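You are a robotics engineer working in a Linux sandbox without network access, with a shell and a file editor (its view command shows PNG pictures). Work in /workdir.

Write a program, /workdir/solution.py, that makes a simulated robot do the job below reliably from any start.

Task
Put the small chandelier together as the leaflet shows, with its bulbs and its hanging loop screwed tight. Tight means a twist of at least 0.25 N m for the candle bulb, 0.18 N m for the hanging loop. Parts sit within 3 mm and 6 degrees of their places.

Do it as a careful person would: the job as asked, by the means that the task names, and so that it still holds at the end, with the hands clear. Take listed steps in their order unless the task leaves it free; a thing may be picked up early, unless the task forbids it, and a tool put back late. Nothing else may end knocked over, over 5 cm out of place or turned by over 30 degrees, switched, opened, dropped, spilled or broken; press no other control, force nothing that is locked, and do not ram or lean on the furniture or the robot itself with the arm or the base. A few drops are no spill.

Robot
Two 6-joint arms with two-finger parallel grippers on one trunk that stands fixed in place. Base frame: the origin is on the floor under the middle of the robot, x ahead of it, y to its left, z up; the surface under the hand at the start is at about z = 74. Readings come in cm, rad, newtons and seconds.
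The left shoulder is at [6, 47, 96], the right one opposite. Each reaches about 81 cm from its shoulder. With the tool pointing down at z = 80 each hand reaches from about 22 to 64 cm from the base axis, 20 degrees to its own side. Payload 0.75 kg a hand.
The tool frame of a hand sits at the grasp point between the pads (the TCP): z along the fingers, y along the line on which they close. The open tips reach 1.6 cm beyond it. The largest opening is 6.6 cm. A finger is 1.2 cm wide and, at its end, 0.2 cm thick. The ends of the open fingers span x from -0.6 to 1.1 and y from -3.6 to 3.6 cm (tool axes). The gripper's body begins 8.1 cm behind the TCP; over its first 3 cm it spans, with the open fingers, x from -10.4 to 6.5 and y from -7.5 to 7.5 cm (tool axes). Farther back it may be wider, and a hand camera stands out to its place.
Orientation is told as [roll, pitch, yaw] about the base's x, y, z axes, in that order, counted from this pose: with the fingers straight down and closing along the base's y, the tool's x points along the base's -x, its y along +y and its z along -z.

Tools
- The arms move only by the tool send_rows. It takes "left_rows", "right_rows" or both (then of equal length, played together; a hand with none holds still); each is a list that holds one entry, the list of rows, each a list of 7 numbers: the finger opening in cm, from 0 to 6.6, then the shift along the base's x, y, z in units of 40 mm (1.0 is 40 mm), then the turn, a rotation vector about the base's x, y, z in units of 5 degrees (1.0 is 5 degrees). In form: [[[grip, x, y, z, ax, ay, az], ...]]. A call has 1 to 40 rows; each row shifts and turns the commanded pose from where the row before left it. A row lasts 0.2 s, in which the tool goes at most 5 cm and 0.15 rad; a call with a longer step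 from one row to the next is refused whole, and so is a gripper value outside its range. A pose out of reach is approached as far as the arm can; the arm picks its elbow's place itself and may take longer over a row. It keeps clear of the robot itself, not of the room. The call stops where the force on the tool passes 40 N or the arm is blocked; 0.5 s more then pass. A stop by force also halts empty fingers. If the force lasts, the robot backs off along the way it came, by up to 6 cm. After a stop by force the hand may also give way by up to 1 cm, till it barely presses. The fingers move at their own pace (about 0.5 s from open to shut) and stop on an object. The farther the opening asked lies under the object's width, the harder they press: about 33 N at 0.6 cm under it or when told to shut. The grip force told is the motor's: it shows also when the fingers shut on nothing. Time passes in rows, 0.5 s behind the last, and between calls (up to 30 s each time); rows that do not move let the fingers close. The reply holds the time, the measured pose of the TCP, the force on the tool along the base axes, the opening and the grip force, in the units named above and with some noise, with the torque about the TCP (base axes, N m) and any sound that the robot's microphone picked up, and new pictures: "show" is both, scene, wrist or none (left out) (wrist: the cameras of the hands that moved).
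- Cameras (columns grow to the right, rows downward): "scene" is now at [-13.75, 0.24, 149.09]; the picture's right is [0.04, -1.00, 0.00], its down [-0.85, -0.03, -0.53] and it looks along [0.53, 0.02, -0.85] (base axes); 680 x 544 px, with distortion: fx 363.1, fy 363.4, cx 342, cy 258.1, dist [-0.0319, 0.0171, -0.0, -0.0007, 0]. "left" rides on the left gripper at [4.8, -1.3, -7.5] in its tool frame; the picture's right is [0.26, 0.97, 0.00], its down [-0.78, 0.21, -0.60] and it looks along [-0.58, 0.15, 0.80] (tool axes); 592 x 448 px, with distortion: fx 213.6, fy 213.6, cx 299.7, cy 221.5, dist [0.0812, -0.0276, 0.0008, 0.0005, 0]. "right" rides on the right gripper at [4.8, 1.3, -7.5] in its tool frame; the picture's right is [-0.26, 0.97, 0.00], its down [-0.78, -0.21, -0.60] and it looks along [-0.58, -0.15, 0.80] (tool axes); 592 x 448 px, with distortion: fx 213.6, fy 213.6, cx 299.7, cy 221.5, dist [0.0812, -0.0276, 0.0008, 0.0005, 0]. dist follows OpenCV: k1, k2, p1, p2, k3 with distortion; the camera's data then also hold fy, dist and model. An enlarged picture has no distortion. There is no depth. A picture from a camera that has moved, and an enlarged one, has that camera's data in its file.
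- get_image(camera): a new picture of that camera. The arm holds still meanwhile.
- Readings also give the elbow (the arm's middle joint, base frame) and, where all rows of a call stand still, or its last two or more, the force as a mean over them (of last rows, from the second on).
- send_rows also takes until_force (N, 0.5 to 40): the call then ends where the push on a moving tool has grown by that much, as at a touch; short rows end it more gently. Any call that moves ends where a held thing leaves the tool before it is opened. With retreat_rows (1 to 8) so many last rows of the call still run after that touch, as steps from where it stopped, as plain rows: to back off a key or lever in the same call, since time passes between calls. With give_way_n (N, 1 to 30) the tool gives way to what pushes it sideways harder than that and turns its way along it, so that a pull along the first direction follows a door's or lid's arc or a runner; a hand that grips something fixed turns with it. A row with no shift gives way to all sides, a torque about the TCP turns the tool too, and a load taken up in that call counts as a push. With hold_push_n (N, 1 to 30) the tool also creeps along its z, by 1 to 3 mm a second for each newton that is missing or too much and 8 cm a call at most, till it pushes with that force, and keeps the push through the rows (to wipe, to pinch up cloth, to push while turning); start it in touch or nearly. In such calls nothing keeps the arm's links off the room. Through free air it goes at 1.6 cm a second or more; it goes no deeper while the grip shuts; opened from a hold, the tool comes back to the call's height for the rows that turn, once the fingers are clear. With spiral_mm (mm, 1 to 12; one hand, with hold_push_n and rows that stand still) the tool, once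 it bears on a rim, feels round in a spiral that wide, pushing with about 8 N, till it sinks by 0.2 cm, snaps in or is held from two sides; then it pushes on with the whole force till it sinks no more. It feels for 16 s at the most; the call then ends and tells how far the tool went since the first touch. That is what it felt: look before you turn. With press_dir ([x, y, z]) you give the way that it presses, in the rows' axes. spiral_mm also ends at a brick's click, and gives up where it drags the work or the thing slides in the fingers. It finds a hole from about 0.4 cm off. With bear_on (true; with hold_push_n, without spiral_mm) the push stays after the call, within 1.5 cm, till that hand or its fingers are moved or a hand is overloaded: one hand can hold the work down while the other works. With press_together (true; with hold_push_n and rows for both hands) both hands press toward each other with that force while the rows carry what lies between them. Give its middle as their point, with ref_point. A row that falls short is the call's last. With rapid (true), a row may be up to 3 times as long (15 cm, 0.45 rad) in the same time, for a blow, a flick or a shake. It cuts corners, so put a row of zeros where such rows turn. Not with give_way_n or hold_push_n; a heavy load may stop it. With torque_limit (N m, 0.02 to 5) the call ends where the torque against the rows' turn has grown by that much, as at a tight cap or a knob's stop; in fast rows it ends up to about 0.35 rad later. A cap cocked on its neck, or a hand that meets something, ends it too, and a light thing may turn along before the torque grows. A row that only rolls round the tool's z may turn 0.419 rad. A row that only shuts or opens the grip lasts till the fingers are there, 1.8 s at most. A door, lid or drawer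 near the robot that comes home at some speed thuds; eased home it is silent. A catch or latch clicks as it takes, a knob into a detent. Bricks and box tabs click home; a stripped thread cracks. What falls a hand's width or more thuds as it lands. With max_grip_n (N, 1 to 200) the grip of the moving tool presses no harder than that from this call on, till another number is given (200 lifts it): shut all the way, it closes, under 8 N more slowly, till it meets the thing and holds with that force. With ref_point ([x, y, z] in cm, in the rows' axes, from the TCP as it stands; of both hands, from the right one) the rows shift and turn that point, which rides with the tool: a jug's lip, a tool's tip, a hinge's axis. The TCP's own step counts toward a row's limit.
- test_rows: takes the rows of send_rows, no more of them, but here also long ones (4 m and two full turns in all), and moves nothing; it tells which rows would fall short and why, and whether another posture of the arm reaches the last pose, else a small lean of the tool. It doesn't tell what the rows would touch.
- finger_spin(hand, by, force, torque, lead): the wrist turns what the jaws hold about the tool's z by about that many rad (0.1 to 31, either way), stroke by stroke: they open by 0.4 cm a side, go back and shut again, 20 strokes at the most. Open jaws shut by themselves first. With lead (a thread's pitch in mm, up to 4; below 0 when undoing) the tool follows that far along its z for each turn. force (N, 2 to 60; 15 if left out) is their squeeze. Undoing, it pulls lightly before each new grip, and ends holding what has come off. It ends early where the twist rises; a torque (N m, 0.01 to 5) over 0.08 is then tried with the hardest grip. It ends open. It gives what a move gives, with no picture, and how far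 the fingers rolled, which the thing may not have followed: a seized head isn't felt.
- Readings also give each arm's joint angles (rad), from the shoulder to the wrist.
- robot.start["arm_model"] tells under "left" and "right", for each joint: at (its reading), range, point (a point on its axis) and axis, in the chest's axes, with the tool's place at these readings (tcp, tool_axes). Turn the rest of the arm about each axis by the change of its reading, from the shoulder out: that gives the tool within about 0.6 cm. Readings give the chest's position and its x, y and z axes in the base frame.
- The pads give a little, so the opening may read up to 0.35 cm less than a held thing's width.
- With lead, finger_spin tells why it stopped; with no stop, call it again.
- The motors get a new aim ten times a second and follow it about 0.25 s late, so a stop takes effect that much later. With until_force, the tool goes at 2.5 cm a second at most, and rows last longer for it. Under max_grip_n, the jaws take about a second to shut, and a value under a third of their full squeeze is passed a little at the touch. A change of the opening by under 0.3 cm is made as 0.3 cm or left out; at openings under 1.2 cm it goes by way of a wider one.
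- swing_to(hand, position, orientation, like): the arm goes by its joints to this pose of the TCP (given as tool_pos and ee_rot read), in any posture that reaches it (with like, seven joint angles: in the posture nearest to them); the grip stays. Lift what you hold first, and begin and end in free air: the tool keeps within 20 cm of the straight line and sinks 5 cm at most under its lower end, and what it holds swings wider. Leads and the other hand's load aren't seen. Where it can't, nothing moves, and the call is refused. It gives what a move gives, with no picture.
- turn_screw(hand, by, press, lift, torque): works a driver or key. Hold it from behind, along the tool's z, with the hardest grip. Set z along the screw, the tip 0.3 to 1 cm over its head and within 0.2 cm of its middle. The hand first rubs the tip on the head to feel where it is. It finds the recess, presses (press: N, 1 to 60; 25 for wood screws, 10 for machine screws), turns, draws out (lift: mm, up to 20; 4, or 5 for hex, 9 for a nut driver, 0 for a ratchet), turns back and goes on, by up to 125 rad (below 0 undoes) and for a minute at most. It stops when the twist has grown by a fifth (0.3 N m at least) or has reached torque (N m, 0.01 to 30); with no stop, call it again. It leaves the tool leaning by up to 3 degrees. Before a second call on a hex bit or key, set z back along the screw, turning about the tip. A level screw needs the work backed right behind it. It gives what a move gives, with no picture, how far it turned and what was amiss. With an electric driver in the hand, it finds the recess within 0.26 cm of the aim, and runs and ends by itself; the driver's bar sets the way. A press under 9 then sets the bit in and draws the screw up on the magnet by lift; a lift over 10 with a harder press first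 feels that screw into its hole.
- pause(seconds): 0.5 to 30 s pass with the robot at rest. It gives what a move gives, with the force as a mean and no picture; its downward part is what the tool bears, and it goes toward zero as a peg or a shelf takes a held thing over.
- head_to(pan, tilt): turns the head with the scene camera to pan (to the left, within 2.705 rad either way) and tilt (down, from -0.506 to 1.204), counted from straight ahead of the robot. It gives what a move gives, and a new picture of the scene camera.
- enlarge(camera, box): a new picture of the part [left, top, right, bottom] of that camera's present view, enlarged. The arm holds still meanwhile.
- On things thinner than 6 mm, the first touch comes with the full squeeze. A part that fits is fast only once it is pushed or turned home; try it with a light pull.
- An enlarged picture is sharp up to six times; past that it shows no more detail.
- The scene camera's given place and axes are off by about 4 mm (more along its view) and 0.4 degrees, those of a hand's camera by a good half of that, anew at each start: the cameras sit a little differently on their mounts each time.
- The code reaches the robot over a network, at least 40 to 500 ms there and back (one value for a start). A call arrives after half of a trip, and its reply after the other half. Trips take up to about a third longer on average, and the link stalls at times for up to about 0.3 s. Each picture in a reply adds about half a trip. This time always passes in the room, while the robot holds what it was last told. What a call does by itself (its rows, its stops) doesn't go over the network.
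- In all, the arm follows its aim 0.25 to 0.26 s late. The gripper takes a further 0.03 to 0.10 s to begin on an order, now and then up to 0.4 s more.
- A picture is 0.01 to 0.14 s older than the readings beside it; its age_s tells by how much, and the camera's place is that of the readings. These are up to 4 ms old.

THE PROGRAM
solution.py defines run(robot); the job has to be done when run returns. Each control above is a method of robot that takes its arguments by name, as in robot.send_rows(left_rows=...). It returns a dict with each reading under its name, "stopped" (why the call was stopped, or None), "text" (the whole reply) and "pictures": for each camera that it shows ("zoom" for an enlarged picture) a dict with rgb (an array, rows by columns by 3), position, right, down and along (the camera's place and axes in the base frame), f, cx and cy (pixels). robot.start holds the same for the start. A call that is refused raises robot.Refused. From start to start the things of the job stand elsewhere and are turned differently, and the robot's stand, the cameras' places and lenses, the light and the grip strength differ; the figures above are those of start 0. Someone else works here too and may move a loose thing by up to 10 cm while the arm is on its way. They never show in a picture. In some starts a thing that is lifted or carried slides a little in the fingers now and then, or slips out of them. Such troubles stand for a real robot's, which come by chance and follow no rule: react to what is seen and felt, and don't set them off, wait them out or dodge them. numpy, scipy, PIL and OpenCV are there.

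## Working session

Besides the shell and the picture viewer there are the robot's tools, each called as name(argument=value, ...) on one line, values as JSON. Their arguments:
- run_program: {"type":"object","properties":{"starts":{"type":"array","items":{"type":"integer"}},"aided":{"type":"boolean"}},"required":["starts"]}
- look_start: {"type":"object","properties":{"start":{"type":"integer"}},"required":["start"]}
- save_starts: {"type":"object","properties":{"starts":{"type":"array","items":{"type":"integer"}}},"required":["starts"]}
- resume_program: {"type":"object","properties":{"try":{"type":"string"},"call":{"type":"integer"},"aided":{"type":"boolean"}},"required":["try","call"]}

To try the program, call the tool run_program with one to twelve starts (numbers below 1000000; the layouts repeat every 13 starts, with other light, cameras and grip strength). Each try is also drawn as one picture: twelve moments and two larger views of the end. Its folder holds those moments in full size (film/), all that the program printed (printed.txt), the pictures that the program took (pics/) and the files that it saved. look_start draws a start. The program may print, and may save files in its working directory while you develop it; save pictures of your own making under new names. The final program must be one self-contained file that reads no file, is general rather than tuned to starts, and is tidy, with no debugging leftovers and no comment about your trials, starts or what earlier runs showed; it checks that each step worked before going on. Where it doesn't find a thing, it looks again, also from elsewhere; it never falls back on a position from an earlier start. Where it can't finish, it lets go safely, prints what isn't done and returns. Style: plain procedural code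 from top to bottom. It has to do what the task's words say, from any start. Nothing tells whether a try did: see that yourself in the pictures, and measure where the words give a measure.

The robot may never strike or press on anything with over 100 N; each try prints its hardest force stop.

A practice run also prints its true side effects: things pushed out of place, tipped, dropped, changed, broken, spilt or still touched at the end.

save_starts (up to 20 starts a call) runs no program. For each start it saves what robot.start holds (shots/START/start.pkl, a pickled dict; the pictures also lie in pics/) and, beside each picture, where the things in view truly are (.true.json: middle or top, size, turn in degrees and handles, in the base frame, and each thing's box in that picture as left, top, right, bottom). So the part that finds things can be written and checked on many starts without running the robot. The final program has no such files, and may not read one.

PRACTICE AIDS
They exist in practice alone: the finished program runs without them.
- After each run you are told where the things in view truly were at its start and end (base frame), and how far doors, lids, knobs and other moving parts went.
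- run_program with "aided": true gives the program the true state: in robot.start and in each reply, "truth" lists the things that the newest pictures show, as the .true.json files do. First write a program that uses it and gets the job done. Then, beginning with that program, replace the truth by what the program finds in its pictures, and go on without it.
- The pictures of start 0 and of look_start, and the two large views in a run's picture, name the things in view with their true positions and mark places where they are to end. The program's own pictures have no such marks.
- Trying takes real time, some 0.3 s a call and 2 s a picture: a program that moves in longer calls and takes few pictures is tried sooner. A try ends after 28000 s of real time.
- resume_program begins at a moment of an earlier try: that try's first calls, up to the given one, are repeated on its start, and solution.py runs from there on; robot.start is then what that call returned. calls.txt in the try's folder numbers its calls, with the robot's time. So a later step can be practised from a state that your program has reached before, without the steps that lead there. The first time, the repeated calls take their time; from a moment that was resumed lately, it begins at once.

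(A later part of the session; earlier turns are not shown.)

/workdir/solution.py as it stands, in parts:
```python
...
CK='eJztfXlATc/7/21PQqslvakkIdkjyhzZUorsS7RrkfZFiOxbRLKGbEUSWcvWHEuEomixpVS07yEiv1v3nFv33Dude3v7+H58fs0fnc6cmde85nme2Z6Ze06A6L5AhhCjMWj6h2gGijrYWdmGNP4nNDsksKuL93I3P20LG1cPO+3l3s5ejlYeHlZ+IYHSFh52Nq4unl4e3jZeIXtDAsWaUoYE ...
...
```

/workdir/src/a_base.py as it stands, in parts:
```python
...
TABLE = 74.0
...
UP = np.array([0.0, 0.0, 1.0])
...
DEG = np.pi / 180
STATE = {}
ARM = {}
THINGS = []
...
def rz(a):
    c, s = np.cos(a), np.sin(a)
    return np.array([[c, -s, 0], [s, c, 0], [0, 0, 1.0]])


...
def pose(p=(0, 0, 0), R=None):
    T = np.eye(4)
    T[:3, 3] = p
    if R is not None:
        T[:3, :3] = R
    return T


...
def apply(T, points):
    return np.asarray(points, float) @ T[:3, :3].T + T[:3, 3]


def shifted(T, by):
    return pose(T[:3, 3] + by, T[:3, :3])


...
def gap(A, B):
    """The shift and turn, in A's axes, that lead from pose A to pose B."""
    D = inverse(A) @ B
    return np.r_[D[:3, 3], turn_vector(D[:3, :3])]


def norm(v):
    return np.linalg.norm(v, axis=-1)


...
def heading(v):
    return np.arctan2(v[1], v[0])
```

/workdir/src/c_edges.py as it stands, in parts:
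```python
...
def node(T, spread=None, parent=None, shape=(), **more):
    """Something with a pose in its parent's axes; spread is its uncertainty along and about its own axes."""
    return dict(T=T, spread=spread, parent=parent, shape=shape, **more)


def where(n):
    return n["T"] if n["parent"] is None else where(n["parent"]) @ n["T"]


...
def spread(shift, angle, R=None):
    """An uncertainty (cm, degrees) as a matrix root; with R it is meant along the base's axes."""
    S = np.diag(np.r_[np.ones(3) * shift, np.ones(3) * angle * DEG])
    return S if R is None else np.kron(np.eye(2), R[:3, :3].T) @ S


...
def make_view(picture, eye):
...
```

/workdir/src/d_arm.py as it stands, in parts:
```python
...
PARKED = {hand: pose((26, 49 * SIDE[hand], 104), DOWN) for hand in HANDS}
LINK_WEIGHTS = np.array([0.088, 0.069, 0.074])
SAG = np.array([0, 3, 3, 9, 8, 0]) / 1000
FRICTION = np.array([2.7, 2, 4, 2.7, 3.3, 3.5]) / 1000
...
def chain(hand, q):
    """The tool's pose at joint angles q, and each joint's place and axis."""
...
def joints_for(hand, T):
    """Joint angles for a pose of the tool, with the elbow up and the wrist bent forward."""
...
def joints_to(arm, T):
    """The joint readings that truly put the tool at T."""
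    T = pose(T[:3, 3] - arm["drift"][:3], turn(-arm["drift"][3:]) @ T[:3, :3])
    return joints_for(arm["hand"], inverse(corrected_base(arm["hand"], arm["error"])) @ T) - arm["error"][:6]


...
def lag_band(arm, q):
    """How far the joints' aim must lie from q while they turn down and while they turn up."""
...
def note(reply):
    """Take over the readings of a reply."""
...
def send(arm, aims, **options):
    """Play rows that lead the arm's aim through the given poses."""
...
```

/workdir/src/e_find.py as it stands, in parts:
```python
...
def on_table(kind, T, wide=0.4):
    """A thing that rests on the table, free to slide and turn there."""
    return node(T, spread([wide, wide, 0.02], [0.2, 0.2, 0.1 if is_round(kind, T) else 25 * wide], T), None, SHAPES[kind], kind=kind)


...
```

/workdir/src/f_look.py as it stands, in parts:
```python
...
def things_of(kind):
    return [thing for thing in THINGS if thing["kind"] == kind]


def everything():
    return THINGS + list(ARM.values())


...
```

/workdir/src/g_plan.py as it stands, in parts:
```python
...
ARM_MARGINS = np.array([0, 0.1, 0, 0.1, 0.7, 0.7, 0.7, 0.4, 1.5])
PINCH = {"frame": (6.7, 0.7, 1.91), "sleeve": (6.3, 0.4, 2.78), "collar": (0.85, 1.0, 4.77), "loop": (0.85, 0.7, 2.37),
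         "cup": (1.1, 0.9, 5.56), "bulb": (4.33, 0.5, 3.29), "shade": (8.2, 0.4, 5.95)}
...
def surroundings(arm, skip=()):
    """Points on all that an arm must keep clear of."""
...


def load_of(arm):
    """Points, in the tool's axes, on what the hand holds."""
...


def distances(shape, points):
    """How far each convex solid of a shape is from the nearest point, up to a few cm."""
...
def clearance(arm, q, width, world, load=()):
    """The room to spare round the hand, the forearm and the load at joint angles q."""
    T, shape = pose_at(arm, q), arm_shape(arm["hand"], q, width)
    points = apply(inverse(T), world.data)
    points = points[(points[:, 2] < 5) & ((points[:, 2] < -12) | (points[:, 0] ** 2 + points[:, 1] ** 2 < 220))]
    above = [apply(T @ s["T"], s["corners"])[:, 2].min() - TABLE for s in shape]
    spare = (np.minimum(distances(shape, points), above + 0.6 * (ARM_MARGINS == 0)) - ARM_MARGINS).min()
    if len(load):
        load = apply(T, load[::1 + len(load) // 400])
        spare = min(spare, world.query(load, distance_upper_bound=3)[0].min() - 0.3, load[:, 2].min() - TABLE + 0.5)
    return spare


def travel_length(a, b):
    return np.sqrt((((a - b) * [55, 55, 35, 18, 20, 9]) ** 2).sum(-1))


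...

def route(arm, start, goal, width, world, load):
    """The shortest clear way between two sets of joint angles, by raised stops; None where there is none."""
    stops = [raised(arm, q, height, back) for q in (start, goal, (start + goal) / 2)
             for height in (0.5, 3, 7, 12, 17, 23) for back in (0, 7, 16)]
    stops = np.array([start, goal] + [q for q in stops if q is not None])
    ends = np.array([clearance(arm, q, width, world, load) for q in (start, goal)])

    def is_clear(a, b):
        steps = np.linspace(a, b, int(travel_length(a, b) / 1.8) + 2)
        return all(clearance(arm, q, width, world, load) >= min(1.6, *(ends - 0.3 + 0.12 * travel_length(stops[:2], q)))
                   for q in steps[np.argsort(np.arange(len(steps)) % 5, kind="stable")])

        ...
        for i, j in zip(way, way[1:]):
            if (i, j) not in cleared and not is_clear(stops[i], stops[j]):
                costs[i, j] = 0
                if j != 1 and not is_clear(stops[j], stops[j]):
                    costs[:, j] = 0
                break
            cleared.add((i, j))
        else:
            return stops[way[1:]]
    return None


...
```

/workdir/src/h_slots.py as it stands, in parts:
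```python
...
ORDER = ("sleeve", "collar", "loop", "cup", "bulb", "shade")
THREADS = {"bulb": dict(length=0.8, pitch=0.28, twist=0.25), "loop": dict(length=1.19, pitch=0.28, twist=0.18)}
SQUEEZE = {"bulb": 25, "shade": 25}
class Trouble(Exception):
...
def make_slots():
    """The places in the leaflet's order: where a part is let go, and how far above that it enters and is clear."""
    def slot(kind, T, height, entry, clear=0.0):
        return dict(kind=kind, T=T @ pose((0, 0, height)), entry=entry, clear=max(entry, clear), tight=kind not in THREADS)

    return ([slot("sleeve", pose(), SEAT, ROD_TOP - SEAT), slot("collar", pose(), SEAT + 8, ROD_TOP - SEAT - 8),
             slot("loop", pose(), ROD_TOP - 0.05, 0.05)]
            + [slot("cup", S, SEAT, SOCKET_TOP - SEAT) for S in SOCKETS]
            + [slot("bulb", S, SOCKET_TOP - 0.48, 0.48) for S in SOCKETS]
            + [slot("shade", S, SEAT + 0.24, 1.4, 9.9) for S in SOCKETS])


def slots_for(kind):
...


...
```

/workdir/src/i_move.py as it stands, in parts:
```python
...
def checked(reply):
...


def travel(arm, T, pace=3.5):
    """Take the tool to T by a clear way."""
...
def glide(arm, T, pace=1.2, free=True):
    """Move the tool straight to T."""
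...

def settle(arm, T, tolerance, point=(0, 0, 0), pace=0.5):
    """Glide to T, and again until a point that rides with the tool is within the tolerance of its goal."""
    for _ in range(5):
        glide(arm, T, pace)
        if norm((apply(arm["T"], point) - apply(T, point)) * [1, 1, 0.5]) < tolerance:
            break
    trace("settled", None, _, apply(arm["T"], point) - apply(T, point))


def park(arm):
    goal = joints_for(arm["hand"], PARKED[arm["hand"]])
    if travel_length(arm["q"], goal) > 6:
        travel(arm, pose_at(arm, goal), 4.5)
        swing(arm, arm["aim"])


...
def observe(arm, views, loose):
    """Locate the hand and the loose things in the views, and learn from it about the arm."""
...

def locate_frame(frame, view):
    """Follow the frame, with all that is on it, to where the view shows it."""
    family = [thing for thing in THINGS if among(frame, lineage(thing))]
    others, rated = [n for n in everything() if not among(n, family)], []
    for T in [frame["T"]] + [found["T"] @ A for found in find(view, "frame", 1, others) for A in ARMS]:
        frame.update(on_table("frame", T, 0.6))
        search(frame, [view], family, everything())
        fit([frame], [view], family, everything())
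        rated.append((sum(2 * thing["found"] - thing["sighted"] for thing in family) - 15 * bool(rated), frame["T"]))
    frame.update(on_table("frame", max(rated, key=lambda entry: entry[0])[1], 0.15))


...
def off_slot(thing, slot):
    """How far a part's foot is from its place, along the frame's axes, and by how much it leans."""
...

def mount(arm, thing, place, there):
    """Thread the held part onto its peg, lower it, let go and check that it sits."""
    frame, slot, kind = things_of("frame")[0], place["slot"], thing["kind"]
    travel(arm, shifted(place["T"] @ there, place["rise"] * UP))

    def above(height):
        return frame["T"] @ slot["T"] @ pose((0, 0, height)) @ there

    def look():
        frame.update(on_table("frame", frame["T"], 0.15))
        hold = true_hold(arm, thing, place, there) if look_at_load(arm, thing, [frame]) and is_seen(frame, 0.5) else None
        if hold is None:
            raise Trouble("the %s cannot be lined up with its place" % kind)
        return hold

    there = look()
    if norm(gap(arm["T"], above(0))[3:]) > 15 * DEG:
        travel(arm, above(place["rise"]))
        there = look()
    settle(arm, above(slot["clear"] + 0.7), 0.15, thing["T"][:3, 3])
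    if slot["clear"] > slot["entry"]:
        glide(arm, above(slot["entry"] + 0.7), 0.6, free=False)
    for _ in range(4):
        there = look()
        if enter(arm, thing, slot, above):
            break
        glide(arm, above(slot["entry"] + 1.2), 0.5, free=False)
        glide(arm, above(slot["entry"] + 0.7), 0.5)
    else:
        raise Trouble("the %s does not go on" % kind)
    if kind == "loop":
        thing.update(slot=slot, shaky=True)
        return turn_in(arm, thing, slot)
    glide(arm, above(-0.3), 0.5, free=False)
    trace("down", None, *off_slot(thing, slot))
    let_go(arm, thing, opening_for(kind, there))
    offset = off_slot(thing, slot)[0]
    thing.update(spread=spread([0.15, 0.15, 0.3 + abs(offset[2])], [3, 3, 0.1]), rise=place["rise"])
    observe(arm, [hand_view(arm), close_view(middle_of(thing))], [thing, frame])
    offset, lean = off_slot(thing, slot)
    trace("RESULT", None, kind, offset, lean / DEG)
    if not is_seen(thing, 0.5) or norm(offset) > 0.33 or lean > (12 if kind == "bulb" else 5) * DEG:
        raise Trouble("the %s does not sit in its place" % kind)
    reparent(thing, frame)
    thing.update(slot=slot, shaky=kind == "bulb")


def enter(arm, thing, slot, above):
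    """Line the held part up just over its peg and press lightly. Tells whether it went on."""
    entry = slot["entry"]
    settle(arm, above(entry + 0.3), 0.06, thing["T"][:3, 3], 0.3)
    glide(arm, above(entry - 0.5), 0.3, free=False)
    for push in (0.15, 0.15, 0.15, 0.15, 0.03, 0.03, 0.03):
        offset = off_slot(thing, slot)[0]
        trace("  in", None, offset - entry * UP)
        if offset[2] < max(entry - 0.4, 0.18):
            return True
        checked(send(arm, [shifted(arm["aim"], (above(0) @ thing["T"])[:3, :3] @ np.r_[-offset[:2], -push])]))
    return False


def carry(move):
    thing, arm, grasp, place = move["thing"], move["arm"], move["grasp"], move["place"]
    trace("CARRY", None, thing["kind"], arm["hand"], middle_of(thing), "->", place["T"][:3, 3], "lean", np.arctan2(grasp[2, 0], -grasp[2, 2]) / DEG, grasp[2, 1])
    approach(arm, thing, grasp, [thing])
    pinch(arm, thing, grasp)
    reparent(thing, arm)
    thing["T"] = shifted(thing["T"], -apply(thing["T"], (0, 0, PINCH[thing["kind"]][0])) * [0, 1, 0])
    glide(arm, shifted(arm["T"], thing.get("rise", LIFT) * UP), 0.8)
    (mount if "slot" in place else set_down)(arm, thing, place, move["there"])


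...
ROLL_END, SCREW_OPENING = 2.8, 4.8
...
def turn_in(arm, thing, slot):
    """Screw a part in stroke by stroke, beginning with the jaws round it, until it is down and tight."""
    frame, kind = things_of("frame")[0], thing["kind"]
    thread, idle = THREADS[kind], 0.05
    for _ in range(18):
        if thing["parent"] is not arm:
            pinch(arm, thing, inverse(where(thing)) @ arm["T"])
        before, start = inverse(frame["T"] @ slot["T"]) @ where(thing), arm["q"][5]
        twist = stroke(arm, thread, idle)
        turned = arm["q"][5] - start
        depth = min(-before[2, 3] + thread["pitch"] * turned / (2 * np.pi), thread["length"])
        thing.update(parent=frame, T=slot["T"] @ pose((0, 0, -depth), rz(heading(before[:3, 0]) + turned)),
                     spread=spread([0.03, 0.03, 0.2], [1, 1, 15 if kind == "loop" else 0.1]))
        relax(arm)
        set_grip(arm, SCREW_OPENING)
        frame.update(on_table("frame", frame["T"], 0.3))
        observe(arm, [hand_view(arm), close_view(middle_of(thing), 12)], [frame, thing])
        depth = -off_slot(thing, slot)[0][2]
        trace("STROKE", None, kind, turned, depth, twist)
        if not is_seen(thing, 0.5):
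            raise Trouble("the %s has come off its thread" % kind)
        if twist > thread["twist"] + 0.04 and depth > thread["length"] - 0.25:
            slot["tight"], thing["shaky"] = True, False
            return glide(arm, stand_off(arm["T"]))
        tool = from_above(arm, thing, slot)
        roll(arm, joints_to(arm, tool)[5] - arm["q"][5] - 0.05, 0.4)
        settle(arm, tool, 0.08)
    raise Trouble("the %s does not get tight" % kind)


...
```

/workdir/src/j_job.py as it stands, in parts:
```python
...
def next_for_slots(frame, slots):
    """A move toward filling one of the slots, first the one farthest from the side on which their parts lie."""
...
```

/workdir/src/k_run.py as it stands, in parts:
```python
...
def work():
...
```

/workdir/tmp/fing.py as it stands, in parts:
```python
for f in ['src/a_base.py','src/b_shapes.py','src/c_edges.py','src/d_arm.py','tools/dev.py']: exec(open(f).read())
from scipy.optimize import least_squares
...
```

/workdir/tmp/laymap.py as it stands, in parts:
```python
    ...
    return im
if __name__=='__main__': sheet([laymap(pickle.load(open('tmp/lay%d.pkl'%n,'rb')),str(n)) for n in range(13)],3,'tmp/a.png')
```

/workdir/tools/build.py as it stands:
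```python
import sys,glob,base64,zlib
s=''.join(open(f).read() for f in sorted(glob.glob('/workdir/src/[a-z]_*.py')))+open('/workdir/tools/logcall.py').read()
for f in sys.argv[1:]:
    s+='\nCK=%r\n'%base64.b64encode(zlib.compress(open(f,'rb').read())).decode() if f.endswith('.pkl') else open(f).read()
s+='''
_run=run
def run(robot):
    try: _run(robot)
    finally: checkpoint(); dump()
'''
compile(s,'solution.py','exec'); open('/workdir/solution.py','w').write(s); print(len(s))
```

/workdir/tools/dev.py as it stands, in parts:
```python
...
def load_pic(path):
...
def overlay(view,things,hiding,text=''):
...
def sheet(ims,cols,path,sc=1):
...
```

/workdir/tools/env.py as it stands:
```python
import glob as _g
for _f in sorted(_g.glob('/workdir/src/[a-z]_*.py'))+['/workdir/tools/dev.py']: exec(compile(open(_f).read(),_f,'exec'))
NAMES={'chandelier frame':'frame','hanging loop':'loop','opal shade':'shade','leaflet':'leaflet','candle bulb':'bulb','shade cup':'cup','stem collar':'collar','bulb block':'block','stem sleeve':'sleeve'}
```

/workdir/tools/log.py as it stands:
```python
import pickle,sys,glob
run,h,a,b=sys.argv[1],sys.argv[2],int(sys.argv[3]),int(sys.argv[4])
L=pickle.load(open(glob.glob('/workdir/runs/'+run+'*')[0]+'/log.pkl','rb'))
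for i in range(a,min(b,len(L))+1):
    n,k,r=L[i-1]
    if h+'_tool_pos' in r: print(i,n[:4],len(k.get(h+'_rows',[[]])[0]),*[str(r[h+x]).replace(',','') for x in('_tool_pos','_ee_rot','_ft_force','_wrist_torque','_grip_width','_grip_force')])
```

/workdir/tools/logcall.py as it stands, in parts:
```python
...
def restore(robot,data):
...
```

```bash
cd /workdir && head -22 runs/017_start2/printed.txt | cut -c1-200; ls runs/017_start2/*.pkl; cat >> tools/dev.py <<'E'
def load_ck(run,n):
    S,A,T,_=pickle.load(open(glob.glob('/workdir/runs/%s*/ck%04d.pkl'%(run,n))[0],'rb')); STATE.update(S); ARM.update(A); THINGS[:]=T
def trace(*a): pass
E
cat > tmp/a.py <<'E'
exec(open('tools/env.py').read())
load_ck('017',131); frame=things_of('frame')[0]; m=next_for_slots(frame,slots_for('loop')); goal=shifted(m['tools'][1],3*UP)
load_ck('017',int(sorted(glob.glob('runs/017*/ck*'))[-1][-8:-4])); a=ARM['left']; q0=joints_to(a,shifted(m['tools'][0],2.5*UP)); q1=joints_to(a,goal); W=surroundings(a); L=load_of(a)
print(q0,q1,[clearance(a,q,2.2,W,L) for q in (q0,q1)],route(a,q0,q1,2.2,W,L))
E
OMP_NUM_THREADS=1 python tmp/a.py
```

```text
#26 DRAG left [46.05 -2.53 81.23] [41.52 -7.16 81.23] (np.complex128(35.293970116831865+2.336716104316654j), np.float64(1.1221484686092806))
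#28 obs  [-0.02 0.14 0.16|0.0 -0.2 -0.0] fr [0.02 -0.03 0.00|0.1 0.1 -0.1] ['161/164']
#29 settled 0 [ 0.03 -0.01  0.04]
#30 settled 0 [-0.08 -0.   -0.02]
#31 pinched frame 1.87 [-0.08 0.03 -0.01|-0.2 -0.0 -0.1]
#44 obs  [-0.01 0.11 0.10|0.0 0.0 0.0] fr [0.32 -0.03 0.00|-0.2 -0.1 -2.5] ['545/569']
#44 CARRY bulb right [63.06 -5.73 75.61] -> [ 42.21 -52.    74.47] lean 79.32 0.84
#48 obs  [0.08 0.25 0.34|-0.1 0.0 0.4] bu [0.02 -0.03 0.10|0.4 -0.0 -0.1] ['63/67']
#49 settled 0 [-0.03 -0.05 -0.  ]
#50 settled 0 [-0.   -0.06 -0.  ]
#51 pinched bulb 3.54 [0.22 -0.09 -0.01|0.0 0.6 0.1]
#56 obs  [-0.27 0.12 -0.03|-0.3 -0.1 0.4] bu [0.34 -0.09 -0.01|-6.2 -0.1 -3.2] ['34/131']
#56 obs  [-0.21 0.17 -0.03|-0.1 -0.2 0.2] bu [-0.05 -0.09 0.01|-1.1 0.7 -0.5] ['109/144']
#65 obs  [-0.16 0.01 0.20|0.2 -0.5 0.2] bu [0.04 -0.67 0.11|-3.7 0.1 1.1] ['78/121']
#65 obs  [-0.01 0.15 0.03|0.2 -0.2 -0.0] bu [0.02 -0.03 0.04|0.5 0.2 -0.0] ['117/127']
#65 CARRY sleeve right [ 37.89 -27.57  78.  ] -> [35.44  2.6  78.56] lean 20.00 0.00
#67 obs  [0.03 -0.00 0.05|0.1 0.3 0.0] sl [0.04 0.07 0.00|0.0 -0.1 0.0] ['67/84']
#68 settled 0 [-0.06  0.02 -0.02]
#70 settled 1 [-0.05  0.07  0.02]
#71 pinched sleeve 2.69 [0.00 0.11 -0.03|-0.4 -0.3 0.2]
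#75 obs  [-0.14 -0.08 -0.09|-0.0 0.1 0.0] sl [-0.01 -0.10 0.10|-0.8 -0.0 0.0] fr [0.05 0.04 0.01|0.1 -0.1 0.0] ['157/173', '542/589']
#77 settled 1 [-0.06  0.   -0.02]
runs/017_start2/ck0026.pkl
runs/017_start2/ck0044.pkl
runs/017_start2/ck0065.pkl
runs/017_start2/ck0093.pkl
runs/017_start2/ck0114.pkl
runs/017_start2/ck0131.pkl
runs/017_start2/ck0143.pkl
runs/017_start2/log.pkl
[-1.25  0.88  1.3   0.89  0.4  -1.24] [-0.73  0.67  1.75 -0.53  1.23 -0.66] [np.float64(0.8537281761754312), np.float64(1.2172828490422345)] None
```

```bash
cd /workdir && python - <<'E'
s=open('src/g_plan.py').read()
s=s.replace('def route(arm, start, goal, width, world, load):','def route(arm, start, goal, width, world, load, wanted=1.6):').replace('>= min(1.6, *','>= min(wanted, *')
s=s.replace('''            return stops[way[1:]]
    return None
''','''            return stops[way[1:]]
    return route(arm, start, goal, width, world, load, wanted - 0.8) if wanted > 0.5 else None
''')
open('src/g_plan.py','w').write(s)
s=open('src/i_move.py').read()
import re
s=re.sub(r'frame\.update\(on_table\("frame", (.*), ([0-9.]+)\)\)',r'stand_at(frame, \1, \2)',s)
s=s.replace('''def locate_frame(''','''def stand_at(frame, T, wide):
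    frame.update(on_table("frame", pose((T[0, 3], T[1, 3], TABLE), rz(heading(T[:3, 0]))), wide))


def locate_frame(''')
s=s.replace('    trace("settled", None, _, apply(arm["T"], point) - apply(T, point))\n','    trace("settled", None, _, apply(arm["T"], point) - apply(T, point)) if _ > 1 else 0\n')
open('src/i_move.py','w').write(s)
E
cat > tmp/res.py <<'E'
MAX_TROUBLES=0
def run(robot):
    restore(robot,CK)
    work()
E
python tools/build.py runs/017_start2/ck0131.pkl tmp/res.py
```

```text
119931
```

resume_program(try="017_start2", call=131)

```text
start 2: the program ran to its end; ended at 318 s after 52 calls; force stops 0; side effects: none; picture: runs/018_start2/film.png
truly, at the start (base frame, cm): chandelier frame middle [39.4, 3.0, 81.9], turned -127.0 degrees; shade cup middle [61.3, 21.5, 74.8], turned 87.0 degrees; opal shade middle [74.3, 39.4, 78.9], turned 126.0 degrees; shade cup middle [43.4, 29.1, 74.8], turned 63.0 degrees; opal shade middle [56.2, 33.9, 78.9], turned 32.0 degrees; shade cup middle [62.9, 9.6, 74.8], turned -96.0 degrees; opal shade middle [36.8, 42.3, 78.9], turned -3.0 degrees; stem sleeve middle [37.9, -27.1, 78.0], turned -2.0 degrees; stem collar middle [56.4, -40.1, 75.0], turned 103.0 degrees; candle bulb middle [33.0, -19.1, 75.6], turned 84.0 degrees; candle bulb middle [62.8, -5.4, 75.6], turned 95.0 degrees; candle bulb middle [53.9, -28.6, 75.6], turned 58.0 degrees; hanging loop middle [39.7, -35.9, 74.9], turned -175.0 degrees; bulb block middle [48.5, -19.5, 75.1], turned 0.0 degrees
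truly, at the end (base frame, cm): chandelier frame middle [37.0, 0.4, 81.9], turned -148.0 degrees; shade cup middle [61.3, 21.5, 74.8], turned 87.0 degrees; opal shade middle [74.3, 39.4, 78.9], turned 126.0 degrees; shade cup middle [43.4, 29.1, 74.8], turned 63.0 degrees; opal shade middle [56.2, 33.9, 78.9], turned 32.0 degrees; shade cup middle [62.9, 9.6, 74.8], turned -96.0 degrees; opal shade middle [36.8, 42.3, 78.9], turned -3.0 degrees; stem sleeve middle [35.5, 2.9, 82.6], turned 154.0 degrees; stem collar middle [35.4, 3.0, 87.6], turned 163.0 degrees; candle bulb middle [33.1, -19.1, 75.6], turned 84.0 degrees; candle bulb middle [46.3, -51.7, 75.6], turned 95.0 degrees; candle bulb middle [53.9, -28.6, 75.6], turned 58.0 degrees; hanging loop middle [34.6, 2.0, 91.7], turned 137.0 degrees
#131 CARRY loop left [32.07 -9.84 74.92] -> [26. 16. 74.] lean 64.00 0.00
#135 obs  [0.07 0.02 0.03|0.3 0.1 0.0] lo [-0.07 0.01 0.05|0.0 0.9 -0.2] ['54/56']
#138 pinched loop 2.11 [0.00 -0.01 0.06|-0.1 -0.3 0.1]
#142 obs  [0.04 -0.05 0.08|-0.1 -0.2 0.1] lo [0.02 0.28 0.01|-0.2 -0.8 20.0] ['135/138']
#150 obs  [0.11 -0.06 0.01|-0.2 0.2 -0.2] lo [-0.01 0.07 -0.00|-0.0 -0.0 2.3] ['136/141']
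#150 CARRY loop left [26.55 16.27 76.51] -> [35.36  2.65 89.82] lean -0.00 0.00
#152 obs  [-0.00 -0.14 0.04|0.1 0.2 -0.2] lo [0.04 -0.11 -0.00|0.0 -0.0 0.6] ['41/43']
#158 settled 4 [0.11 0.08 0.11]
#159 pinched loop 2.28 [-0.07 0.06 -0.12|-0.1 -0.2 0.5]
#163 obs  [0.07 0.03 -0.04|0.0 -0.4 -0.0] lo [0.10 0.03 -0.02|0.6 0.9 -1.5] fr [0.01 0.00 0.01|-0.2 -0.2 0.0] ['41/43', '462/537']
#167 obs  [0.06 0.00 -0.02|-0.0 -0.2 0.0] lo [-0.02 -0.01 -0.00|-0.1 0.6 0.1] fr [0.01 0.01 0.01|-0.2 -0.2 -0.0] ['34/37', '487/544']
#172 settled 4 [-0.07 -0.05  0.09]
#173   in [-0.16 -0.04 -0.01]
#174   rolled 2.79 0.01 2.28 [35.36  2.57 91.49]
#178 obs  [0.04 -0.01 -0.02|-0.1 -0.2 -0.0] fr [0.00 -0.02 0.01|-0.2 -0.1 -0.1] lo [-0.05 -0.02 0.01|1.5 -1.3 -29.7] ['501/577', '32/145']
#178 STROKE loop 0.90 -0.01 0.01
Trouble: the loop has come off its thread
Not done: loop, cup, cup, cup, bulb, bulb, bulb, shade, shade, shade
```

```bash
cd /workdir && python tools/log.py 018 left 153 176; python - <<'E'
import pickle,numpy as np
L=pickle.load(open('/workdir/runs/018_start2/log.pkl','rb'))
for i in list(range(153,159))+list(range(168,174)):
    n,k,r=L[i-1]; print(i,(np.array(k['left_rows'][0]).sum(0)[1:]*[4,4,4,5,5,5]).round(2),r['left_joint angles'])
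E
```

```text
153 send 4 [26.41 15.95 77.54] [0.028 -0.016 -0.974] [0.6 -1.2 3.4] [0.12 0.13 0.06] 3.71 0.0
154 send 5 [26.45 16.0 75.53] [0.024 -0.018 -0.963] [0.4 -0.3 9.2] [0.26 0.01 0.1] 3.74 0.3
155 send 1 [26.46 15.99 75.53] [0.023 -0.018 -0.963] [0.1 1.8 15.2] [0.46 -0.17 0.08] 3.74 0.3
156 send 1 [26.44 15.99 75.53] [0.026 -0.023 -0.965] [1.1 0.2 15.7] [0.52 0.06 0.22] 3.74 0.0
157 send 1 [26.45 15.99 75.53] [0.026 -0.023 -0.965] [-6.0 11.0 18.5] [0.37 -0.18 0.21] 3.74 0.8
158 send 1 [26.45 15.99 75.53] [0.026 -0.023 -0.965] [-5.1 12.5 19.1] [0.25 -0.16 0.13] 3.74 0.9
159 send 1 [26.43 15.88 75.54] [0.026 -0.025 -0.989] [-3.4 9.6 15.7] [0.45 0.14 0.08] 2.28 33.3
160 send 4 [26.12 15.62 77.88] [0.021 -0.028 -1.005] [-0.2 -0.4 -6.6] [-0.13 -0.15 -0.08] 2.28 33.0
161 send 18 [35.28 2.33 92.8] [-0.007 0.042 -2.894] [-6.4 9.0 -1.3] [0.24 0.05 0.02] 2.28 33.1
164 send 2 [35.42 2.31 91.72] [-0.007 0.044 -2.929] [-0.7 -2.6 3.1] [0.17 0.17 0.03] 2.28 33.3
165 send 1 [35.4 2.49 92.0] [-0.007 0.042 -2.925] [9.5 -15.2 0.4] [0.04 -0.06 -0.04] 2.28 33.5
168 send 2 [35.43 2.49 91.3] [-0.009 0.026 -2.922] [-2.1 4.0 1.1] [0.23 0.03 -0.01] 2.28 33.4
169 send 1 [35.28 2.4 91.65] [-0.005 0.024 -2.911] [2.9 -2.5 -4.3] [0.11 -0.04 -0.03] 2.28 33.2
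170 send 1 [35.21 2.22 91.68] [0.005 0.021 -2.907] [1.2 -2.4 3.7] [0.22 0.01 -0.01] 2.28 33.3
171 send 1 [35.21 2.32 91.41] [-0.002 0.017 -2.903] [-5.1 7.8 -1.2] [-0.02 -0.12 -0.01] 2.28 32.6
172 send 1 [35.28 2.38 91.64] [-0.003 0.015 -2.896] [0.4 -0.8 -6.1] [-0.21 -0.15 -0.01] 2.28 33.4
173 send 3 [35.3 2.28 91.25] [0.005 0.019 -2.888] [2.8 -5.1 13.0] [0.27 0.22 0.02] 2.28 33.4
174 send 12 [35.26 2.27 91.25] [-0.019 0.017 2.489] [1.0 -1.8 11.9] [0.15 0.17 0.06] 2.28 32.9
175 send 1 [35.26 2.26 91.26] [-0.021 0.019 2.515] [4.1 -5.7 0.9] [0.18 0.05 -0.03] 2.28 32.9
176 send 1 [35.26 2.26 91.26] [-0.021 0.019 2.52] [3.0 -4.9 -0.5] [-0.06 -0.02 0.01] 4.79 0.0
153 [ 0.24  0.1  -3.2  -0.23 -0.08  0.44] [1.005, 0.429, 0.0, 2.028, -0.045, 0.668, 0.066]
154 [-0.07 -0.03 -2.15 -0.26  0.1  -0.06] [1.002, 0.483, 0.0, 2.032, -0.042, 0.611, 0.072]
155 [-0.25 -0.18 -0.07 -0.09 -0.04 -0.68] [1.0, 0.483, 0.0, 2.032, -0.04, 0.611, 0.07]
156 [-0.07 -0.04 -0.07 -0.06 -0.09 -0.41] [1.002, 0.482, 0.0, 2.037, -0.045, 0.604, 0.073]
157 [ 0.26 -0.54  0.17 -0.62 -0.31 -0.25] [1.002, 0.482, 0.0, 2.037, -0.047, 0.604, 0.073]
158 [-0.05 -0.04 -0.07  0.03  0.06 -0.29] [1.002, 0.482, 0.0, 2.037, -0.047, 0.604, 0.073]
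168 [ 0.03 -0.1  -2.17  0.9   1.47  0.4 ] [0.997, 0.686, 0.0, 1.025, -0.03, 1.429, -1.92]
169 [-0.2  -0.46  2.32 -2.   -1.22 -0.07] [1.0, 0.682, 0.0, 1.019, -0.026, 1.436, -1.909]
170 [-0.05  0.29 -2.19  1.42  1.83  0.81] [1.0, 0.679, 0.0, 1.023, -0.019, 1.428, -1.906]
171 [ 0.16 -0.09  0.35 -0.14 -0.22  0.38] [0.998, 0.684, 0.0, 1.023, -0.017, 1.431, -1.902]
172 [ 0.08 -0.04  1.81 -1.48 -1.12  0.28] [0.997, 0.686, 0.0, 1.014, -0.017, 1.442, -1.897]
173 [-0.45  0.06 -2.98  1.98  1.09 -0.3 ] [0.997, 0.682, 0.0, 1.031, -0.017, 1.417, -1.89]
```

View /workdir/runs/018_start2/v0178.jpg

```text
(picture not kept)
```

```bash
cd /workdir && python - <<'E'
s=open('src/g_plan.py').read()
s=s.replace('"loop": (0.85, 0.7, 2.37)','"loop": (1.0, 0.95, 2.37)')
s=s.replace('''    above = [apply(T @ s["T"], s["corners"])[:, 2].min() - TABLE for s in shape]
    spare = (np.minimum(distances(shape, points), above + 0.6 * (ARM_MARGINS == 0)) - ARM_MARGINS).min()''','''    above = np.array([apply(T @ s["T"], s["corners"])[:, 2].min() - TABLE for s in shape])
    spare = (np.minimum(distances(shape, points), np.where(ARM_MARGINS, above, 0.2 + 5 * above)) - ARM_MARGINS).min()''')
s=s.replace("(a - b) * [55, 55, 35, 18, 20, 9]","(a - b) * LEVERS")
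open('src/g_plan.py','w').write(s)
s=open('src/d_arm.py').read()
s=s.replace('LINK_WEIGHTS =','LEVERS = np.array([55, 55, 35, 18, 20, 9])\nLINK_WEIGHTS =')
open('src/d_arm.py','w').write(s)
s=open('src/i_move.py').read()
a=s.index('def settle('); b=s.index('def park(')
s=s[:a]+'''def creep(arm, T):
    """One cautious step of feedback toward T; a joint that has to turn back first takes up most of its play."""
    miss, (low, high) = joints_to(arm, T) - arm["q"], lag_band(arm, arm["q"])
    way, middle, play = np.sign(miss), (low + high) / 2, np.maximum(high - low, FRICTION) / 2
    lag = joints_for(arm["hand"], arm["aim"]) - arm["q"]
    ahead = middle + way * (np.maximum(way * (lag - middle), 0.55 * play) + np.maximum(np.abs(miss), 0.08 * play))
    checked(send(arm, [chain(arm["hand"], arm["q"] + np.where(np.abs(miss) * LEVERS > 0.025, ahead, lag))[0]]))


def settle(arm, T, tolerance, pace=0.5):
    """Glide to T and creep on until the tool is within the tolerance."""
    glide(arm, T, pace)
    for _ in range(6):
        if norm((arm["T"] - T)[:3, 3] * [1, 1, 0.5]) < tolerance:
            break
        creep(arm, T)
    trace("settled", None, _, (arm["T"] - T)[:3, 3]) if _ > 3 else 0


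def pressing(arm):
    """By how many cm the aim lies lower than it would need to for sinking freely."""
    low, high = lag_band(arm, arm["q"])
    slack = np.clip(joints_for(arm["hand"], arm["aim"]) - arm["q"], np.minimum(low, high), high)
    return (chain(arm["hand"], arm["q"] + slack)[0] - arm["aim"])[2, 3]


'''+s[b:]
a=s.index('def enter('); b=s.index('def carry(')
s=s[:a]+'''def enter(arm, thing, slot, above):
    """Creep down onto the peg, feeling round in small circles once the part bears on it. Tells whether it went on."""
    borne, aside = 0, np.zeros(3)
    for _ in range(40):
        offset = off_slot(thing, slot)[0]
        trace("  in", None, offset - slot["entry"] * UP, pressing(arm))
        if offset[2] < slot["entry"] - 0.28:
            return True
        borne += pressing(arm) > 0.5
        if borne > 16:
            break
        aside = 0.018 * borne * rz(0.7 * borne)[:, 0]
        lined_up = norm(offset[:2]) < 0.07 or offset[2] > slot["entry"] + 0.35
        down = 0.0 if pressing(arm) > 0.9 else 0.15 if lined_up or offset[2] < slot["entry"] else 0.04
        creep(arm, shifted(above(offset[2] - down), aside))
    return False


'''+s[b:]
s=s.replace('''0.15, thing["T"][:3, 3])''','0.2)').replace('''    borne, aside = 0, np.zeros(3)''','    borne = 0')
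s=s.replace('''    travel(arm, shifted(place["T"] @ there, place["rise"] * UP))
''','''    if kind == "loop":
        there = there @ pose(R=rz(0.1 - ROLL_END - joints_to(arm, place["T"] @ there)[5]))
    travel(arm, shifted(place["T"] @ there, place["rise"] * UP))
''')
s=s.replace('''    if kind == "loop":
        thing.update(slot=slot, shaky=True)
        return turn_in(arm, thing, slot)
    glide(arm, above(-0.3), 0.5, free=False)
    trace("down", None, *off_slot(thing, slot))
''','''    glide(arm, above(-0.3), 0.5, free=False)
    trace("down", None, *off_slot(thing, slot))
    if kind == "loop":
        thing.update(slot=slot, shaky=True)
        return turn_in(arm, thing, slot)
''')
open('src/i_move.py','w').write(s)
s=open('src/h_slots.py').read()
s=s.replace('ROD_TOP - 0.05, 0.05)','ROD_TOP - 0.45, 0.45)').replace('length=1.19','length=0.79')
open('src/h_slots.py','w').write(s)
E
cat > tmp/res.py <<'E'
MAX_TROUBLES=0
def run(robot):
    restore(robot,CK)
    for s,n in zip(STATE['slots'],make_slots()): s.update(n,tight=s['tight'])
    work()
E
python tools/build.py runs/018_start2/ck0150.pkl tmp/res.py
```

```text
122043
```

resume_program(try="018_start2", call=150)

```text
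start 2: the program ran to its end; ended at 329 s after 34 calls; force stops 0; side effects: none; picture: runs/019_start2/film.png
truly, at the start (base frame, cm): chandelier frame middle [39.4, 3.0, 81.9], turned -127.0 degrees; shade cup middle [61.3, 21.5, 74.8], turned 87.0 degrees; opal shade middle [74.3, 39.4, 78.9], turned 126.0 degrees; shade cup middle [43.4, 29.1, 74.8], turned 63.0 degrees; opal shade middle [56.2, 33.9, 78.9], turned 32.0 degrees; shade cup middle [62.9, 9.6, 74.8], turned -96.0 degrees; opal shade middle [36.8, 42.3, 78.9], turned -3.0 degrees; stem sleeve middle [37.9, -27.1, 78.0], turned -2.0 degrees; stem collar middle [56.4, -40.1, 75.0], turned 103.0 degrees; candle bulb middle [33.0, -19.1, 75.6], turned 84.0 degrees; candle bulb middle [62.8, -5.4, 75.6], turned 95.0 degrees; candle bulb middle [53.9, -28.6, 75.6], turned 58.0 degrees; hanging loop middle [39.7, -35.9, 74.9], turned -175.0 degrees; bulb block middle [48.5, -19.5, 75.1], turned 0.0 degrees
truly, at the end (base frame, cm): chandelier frame middle [36.8, 0.5, 81.9], turned -149.0 degrees; shade cup middle [61.3, 21.5, 74.8], turned 87.0 degrees; opal shade middle [74.3, 39.4, 78.9], turned 126.0 degrees; shade cup middle [43.4, 29.1, 74.8], turned 63.0 degrees; opal shade middle [56.2, 33.9, 78.9], turned 32.0 degrees; shade cup middle [62.9, 9.6, 74.8], turned -96.0 degrees; opal shade middle [36.8, 42.3, 78.9], turned -3.0 degrees; stem sleeve middle [35.4, 3.0, 82.6], turned 153.0 degrees; stem collar middle [35.3, 3.1, 87.6], turned 162.0 degrees; candle bulb middle [33.1, -19.1, 75.6], turned 84.0 degrees; candle bulb middle [46.3, -51.7, 75.6], turned 95.0 degrees; candle bulb middle [53.9, -28.6, 75.6], turned 58.0 degrees; hanging loop middle [35.3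, 3.0, 91.6], turned 140.0 degrees
#150 CARRY loop left [26.55 16.27 76.51] -> [35.36  2.65 89.42] lean -0.00 0.00
#152 obs  [0.02 -0.15 -0.00|0.0 0.2 -0.2] lo [0.03 -0.11 -0.00|0.0 -0.0 0.9] ['40/42']
#155 pinched loop 2.28 [0.11 -0.00 0.09|0.1 0.3 0.3]
#159 obs  [-0.06 0.01 0.02|0.1 -0.0 0.2] lo [0.03 0.01 -0.04|-0.6 1.8 -0.6] fr [0.05 0.05 0.01|-0.2 -0.2 0.0] ['49/51', '480/540']
#163 obs  [0.01 0.03 0.05|0.0 -0.0 0.2] lo [-0.08 0.00 0.13|0.6 -1.6 0.4] fr [-0.01 0.01 0.01|-0.2 -0.2 -0.0] ['47/47', '486/532']
#163   in [-0.05 -0.13  0.81] 0.01
#164   in [-0.14  0.08  0.54] 0.00
#165   in [-0.06 -0.05  0.42] -0.00
#166   in [ 0.03 -0.03  0.37] 0.00
#167   in [0.05 0.01 0.3 ] 0.07
#168   in [ 0.01 -0.05  0.19] 0.10
#169   in [-0.05 -0.03  0.17] 0.10
#170   in [-0.03  0.04  0.  ] -0.00
#171   in [-0.03 -0.01 -0.03] 0.00
#172   in [ 0.02 -0.02 -0.24] 0.00
#173   in [-0.04  0.03 -0.49] 0.10
#174 down [-0.03  0.01 -0.21] 0.00
#175   rolled 0.38 -0.02 2.28 [35.33  2.8  90.87]
#176   rolled 2.79 -0.02 2.28 [35.3   2.74 90.83]
#180 obs  [0.30 0.05 -0.01|-0.0 -0.1 -0.1] fr [-0.08 -0.12 0.02|-0.2 -0.2 -0.5] lo [-0.03 -0.01 0.14|0.3 -1.8 20.8] ['501/558', '40/124']
#180 STROKE loop 5.50 0.31 -0.02
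Trouble: the loop has come off its thread
Not done: loop, cup, cup, cup, bulb, bulb, bulb, shade, shade, shade
```

View /workdir/runs/019_start2/v0180.jpg

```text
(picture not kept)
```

```bash
cd /workdir && python tools/log.py 019 left 172 179
```

```text
172 send 1 [35.41 2.36 91.18] [-0.049 -0.002 1.693] [0.7 -0.9 2.9] [0.11 0.02 -0.01] 2.28 33.2
173 send 1 [35.34 2.33 90.92] [-0.045 -0.004 1.693] [-3.3 5.2 0.5] [-0.09 -0.13 0.0] 2.28 33.3
174 send 1 [35.36 2.33 90.76] [-0.047 -0.002 1.693] [6.7 -10.6 -0.9] [-0.05 0.17 0.0] 2.28 33.3
175 send 39 [35.34 2.5 90.71] [0.049 0.0 -1.398] [4.1 -6.4 -6.8] [0.11 0.07 0.04] 2.28 32.9
176 send 31 [35.31 2.44 90.68] [-0.042 0.035 2.47] [6.9 -11.7 -3.2] [0.14 0.07 0.04] 2.28 33.0
177 send 1 [35.3 2.46 90.69] [-0.042 0.035 2.478] [0.7 -1.9 -7.9] [-0.12 -0.05 -0.07] 2.28 33.4
178 send 1 [35.26 2.5 90.78] [-0.042 0.031 2.484] [-1.6 3.0 -3.8] [-0.14 -0.01 -0.03] 4.79 0.1
```

```bash
cd /workdir && python - <<'E'
s=open('src/i_move.py').read()
s=s.replace('rz(heading(before[:3, 0]) + turned)','rz(heading(before[:3, 0]) - turned)')
s=s.replace('''    glide(arm, above(-0.3), 0.5, free=False)
    trace("down", None, *off_slot(thing, slot))
''','''    glide(arm, above(-0.15), 0.5, free=False)
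    for _ in range(8):
        if pressing(arm) > 0.35:
            break
        creep(arm, above(off_slot(thing, slot)[0][2] - 0.2))
    trace("down", None, _, *off_slot(thing, slot), pressing(arm))
''')
s=s.replace('''        trace("  in", None, offset - slot["entry"] * UP, pressing(arm))
''','''        trace("  in", None, _, offset - slot["entry"] * UP, pressing(arm)) if borne or offset[2] < slot["entry"] - 0.28 else 0
''')
open('src/i_move.py','w').write(s)
E
python tools/build.py runs/018_start2/ck0150.pkl tmp/res.py
```

```text
122252
```

resume_program(try="018_start2", call=150)

```text
start 2: the program ran to its end; ended at 329 s after 34 calls; force stops 0; side effects: none; picture: runs/020_start2/film.png
truly, at the start (base frame, cm): chandelier frame middle [39.4, 3.0, 81.9], turned -127.0 degrees; shade cup middle [61.3, 21.5, 74.8], turned 87.0 degrees; opal shade middle [74.3, 39.4, 78.9], turned 126.0 degrees; shade cup middle [43.4, 29.1, 74.8], turned 63.0 degrees; opal shade middle [56.2, 33.9, 78.9], turned 32.0 degrees; shade cup middle [62.9, 9.6, 74.8], turned -96.0 degrees; opal shade middle [36.8, 42.3, 78.9], turned -3.0 degrees; stem sleeve middle [37.9, -27.1, 78.0], turned -2.0 degrees; stem collar middle [56.4, -40.1, 75.0], turned 103.0 degrees; candle bulb middle [33.0, -19.1, 75.6], turned 84.0 degrees; candle bulb middle [62.8, -5.4, 75.6], turned 95.0 degrees; candle bulb middle [53.9, -28.6, 75.6], turned 58.0 degrees; hanging loop middle [39.7, -35.9, 74.9], turned -175.0 degrees; bulb block middle [48.5, -19.5, 75.1], turned 0.0 degrees
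truly, at the end (base frame, cm): chandelier frame middle [37.1, 0.2, 81.9], turned -148.0 degrees; shade cup middle [61.3, 21.5, 74.8], turned 87.0 degrees; opal shade middle [74.3, 39.4, 78.9], turned 126.0 degrees; shade cup middle [43.4, 29.1, 74.8], turned 63.0 degrees; opal shade middle [56.2, 33.9, 78.9], turned 32.0 degrees; shade cup middle [62.9, 9.6, 74.8], turned -96.0 degrees; opal shade middle [36.8, 42.3, 78.9], turned -3.0 degrees; stem sleeve middle [35.6, 2.8, 82.6], turned 154.0 degrees; stem collar middle [35.5, 2.8, 87.6], turned 163.0 degrees; candle bulb middle [33.1, -19.1, 75.6], turned 84.0 degrees; candle bulb middle [46.3, -51.7, 75.6], turned 95.0 degrees; candle bulb middle [53.9, -28.6, 75.6], turned 58.0 degrees; hanging loop middle [35.5, 2.7, 91.6], turned 156.0 degrees
#150 CARRY loop left [26.55 16.27 76.51] -> [35.36  2.65 89.42] lean -0.00 0.00
#152 obs  [0.02 -0.14 0.00|0.1 0.2 -0.2] lo [0.02 -0.10 -0.00|0.0 -0.0 1.0] ['40/41']
#155 pinched loop 2.28 [0.06 -0.07 0.06|-0.0 0.1 0.4]
#159 obs  [-0.05 0.02 0.02|0.0 0.1 0.1] lo [0.06 0.02 -0.05|-0.4 1.6 -1.0] fr [0.05 0.05 0.01|-0.2 -0.2 0.0] ['49/53', '482/539']
#162 obs  [0.03 0.04 0.13|-0.1 -0.2 0.1] lo [-0.00 0.01 -0.02|-0.0 0.6 -0.1] fr [-0.04 -0.00 0.01|-0.2 -0.2 -0.0] ['42/42', '483/531']
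#170   in 8 [-0.04  0.1  -0.54] 0.00
#175 down 4 [-0.02  0.03 -0.46] 0.00 0.35
#176   rolled 0.40 -0.03 2.28 [35.47  2.57 90.72]
#177   rolled 2.80 0.01 2.18 [35.57  2.39 90.63]
#181 obs  [0.20 0.06 0.00|0.0 -0.3 0.1] fr [-0.12 -0.29 0.01|-0.2 -0.2 -0.1] lo [-0.04 0.04 0.46|-1.9 -1.9 -2.9] ['517/578', '30/89']
#181 STROKE loop 5.50 0.25 0.01
Trouble: the loop has come off its thread
Not done: loop, cup, cup, cup, bulb, bulb, bulb, shade, shade, shade
```

View /workdir/runs/020_start2/v0181.jpg

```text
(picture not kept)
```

```bash
cd /workdir && python tools/log.py 020 left 169 180; grep -h -i -A12 loop runs/020_start2/pics/*.true.json 2>/dev/null | head -20; ls runs/020_start2/pics | tail -4
```

```text
169 send 1 [35.48 2.2 91.43] [-0.047 -0.03 1.698] [-2.6 3.5 4.4] [-0.07 -0.06 0.02] 2.28 32.1
170 send 1 [35.34 2.21 91.14] [-0.038 -0.04 1.686] [-6.3 10.7 0.1] [-0.01 -0.09 0.0] 2.28 32.7
171 send 1 [35.41 2.22 90.97] [-0.044 -0.037 1.686] [10.4 -15.3 -0.3] [0.12 0.13 0.02] 2.28 32.8
172 send 1 [35.39 2.21 90.79] [-0.047 -0.033 1.703] [1.5 -3.6 5.1] [0.13 0.26 -0.01] 2.28 32.6
173 send 1 [35.39 2.21 90.79] [-0.045 -0.035 1.697] [-6.9 9.7 0.2] [-0.01 -0.14 0.05] 2.28 33.3
174 send 1 [35.4 2.21 90.78] [-0.045 -0.033 1.696] [-7.3 10.7 4.2] [-0.14 -0.06 0.03] 2.28 32.8
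175 send 1 [35.4 2.2 90.78] [-0.045 -0.035 1.689] [-1.6 0.9 7.5] [0.32 0.01 0.06] 2.28 33.2
176 send 39 [35.5 2.28 90.64] [0.042 0.035 -1.409] [-5.7 7.7 3.3] [0.16 -0.07 0.03] 2.28 32.8
177 send 31 [35.6 2.09 90.56] [-0.057 0.009 2.47] [-1.6 1.7 5.8] [-0.12 -0.08 0.05] 2.18 32.7
178 send 1 [35.58 2.1 90.57] [-0.059 0.009 2.469] [-4.1 6.8 -8.7] [-0.44 -0.2 -0.06] 2.18 32.9
179 send 1 [35.56 2.13 90.77] [-0.059 0.005 2.474] [-4.3 6.8 -3.5] [-0.18 -0.07 -0.01] 4.76 0.0
215_left.json
215_left.png
216_zoom.json
216_zoom.png
```

```bash
cd /workdir && cat >> tools/dev.py <<'E'
def replay(run,n,hand):
    """views taken just before call n (hand view, maybe zoom), with the arm set to the readings then"""
    d=glob.glob('/workdir/runs/%s*'%run)[0]; L=pickle.load(open(d+'/log.pkl','rb')); pics=sorted(glob.glob(d+'/pics/*.png'),key=lambda p:int(p.split('/')[-1].split('_')[0]))
    shots=[i+1 for i,e in enumerate(L) if e and e[0] in('get_image','enlarge','head_to')]; m=dict(zip(shots[::-1],pics[::-1]))
    k=n
    while k in m: k-=1
    note(L[k-1][2]); arm=ARM[hand]
    return arm,[make_view(load_pic(m[i]),arm['eye'] if L[i-1][1]['camera']!='scene' else node(STATE['head']['T'],spread(.1,.08))) for i in range(k+1,n+1)]
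def fmt(x): return '[%.2f %.2f %.2f|%.1f %.1f %.1f]'%(*x[:3],*(x[3:]/DEG))
def last_ck(run): load_ck(run,int(sorted(glob.glob('/workdir/runs/%s*/ck*'%run))[-1][-8:-4]))
E
cat > tmp/a.py <<'E'
exec(open('tools/env.py').read())
ims=[]
for run,n in (('019',180),('020',181)):
    last_ck(run); arm,views=replay(run,n,'left'); t=things_of('loop')[0]; f=things_of('frame')[0]; slot=slots_for('loop')[0]; best=[]
    for a in range(0,180,30):
        t['T']=slot['T']@pose((0,0,-.1),rz(a*DEG)); t['spread']=spread([.1,.1,.3],[5,5,15]); stand_at(f,f['T'],.3)
        observe(arm,views,[f,t]); best.append((2*t['found']-t['sighted'],t['T'])); print(fmt(gap(slot['T'],t['T'])),off_slot(t,slot)[1]/DEG,t['found'],t['sighted'],f['found'],f['sighted'])
    t['T']=max(best,key=lambda e:e[0])[1]; ims+=[overlay(v,THINGS,everything())[c[1]:c[1]+240,c[0]:c[0]+200] for v,c in zip(views,((190,50),(240,190)))]
sheet(ims,4,'tmp/a.png',2)
E
OMP_NUM_THREADS=1 python tmp/a.py
```

```text
[0.15 -0.22 0.54|10.8 13.7 13.8] 17.37160125937457 25 82 528 586
[0.26 -0.28 0.80|11.0 4.9 2.3] 12.026024810343456 39 116 531 581
[0.00 -0.01 -0.37|-0.1 -0.1 78.5] 0.17587131053221505 72 78 539 580
[0.00 -0.01 -0.37|-0.1 -0.1 78.6] 0.1777089585366948 72 78 539 580
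[0.08 -0.04 -0.53|2.1 0.4 103.4] 1.840758472035133 30 68 539 580
[-0.17 0.05 -0.85|22.6 16.0 152.4] 20.131111727791538 28 103 540 580
[-0.08 -0.06 -0.48|7.8 -14.1 -27.9] 15.92453598221717 31 81 496 559
[-0.24 -0.04 0.65|-2.1 -5.1 33.3] 5.390119875160473 49 136 513 560
[0.08 -0.00 -0.28|0.2 -4.7 79.5] 4.368820063777848 46 85 536 579
[-0.01 -0.01 -0.38|0.2 0.1 94.4] 0.18169268187652035 77 79 536 579
[-0.01 -0.02 -0.38|0.1 0.2 94.5] 0.20516728005367574 77 79 536 579
[0.00 0.04 -0.47|-11.5 -14.3 150.8] 13.457045071717932 38 86 519 561
```

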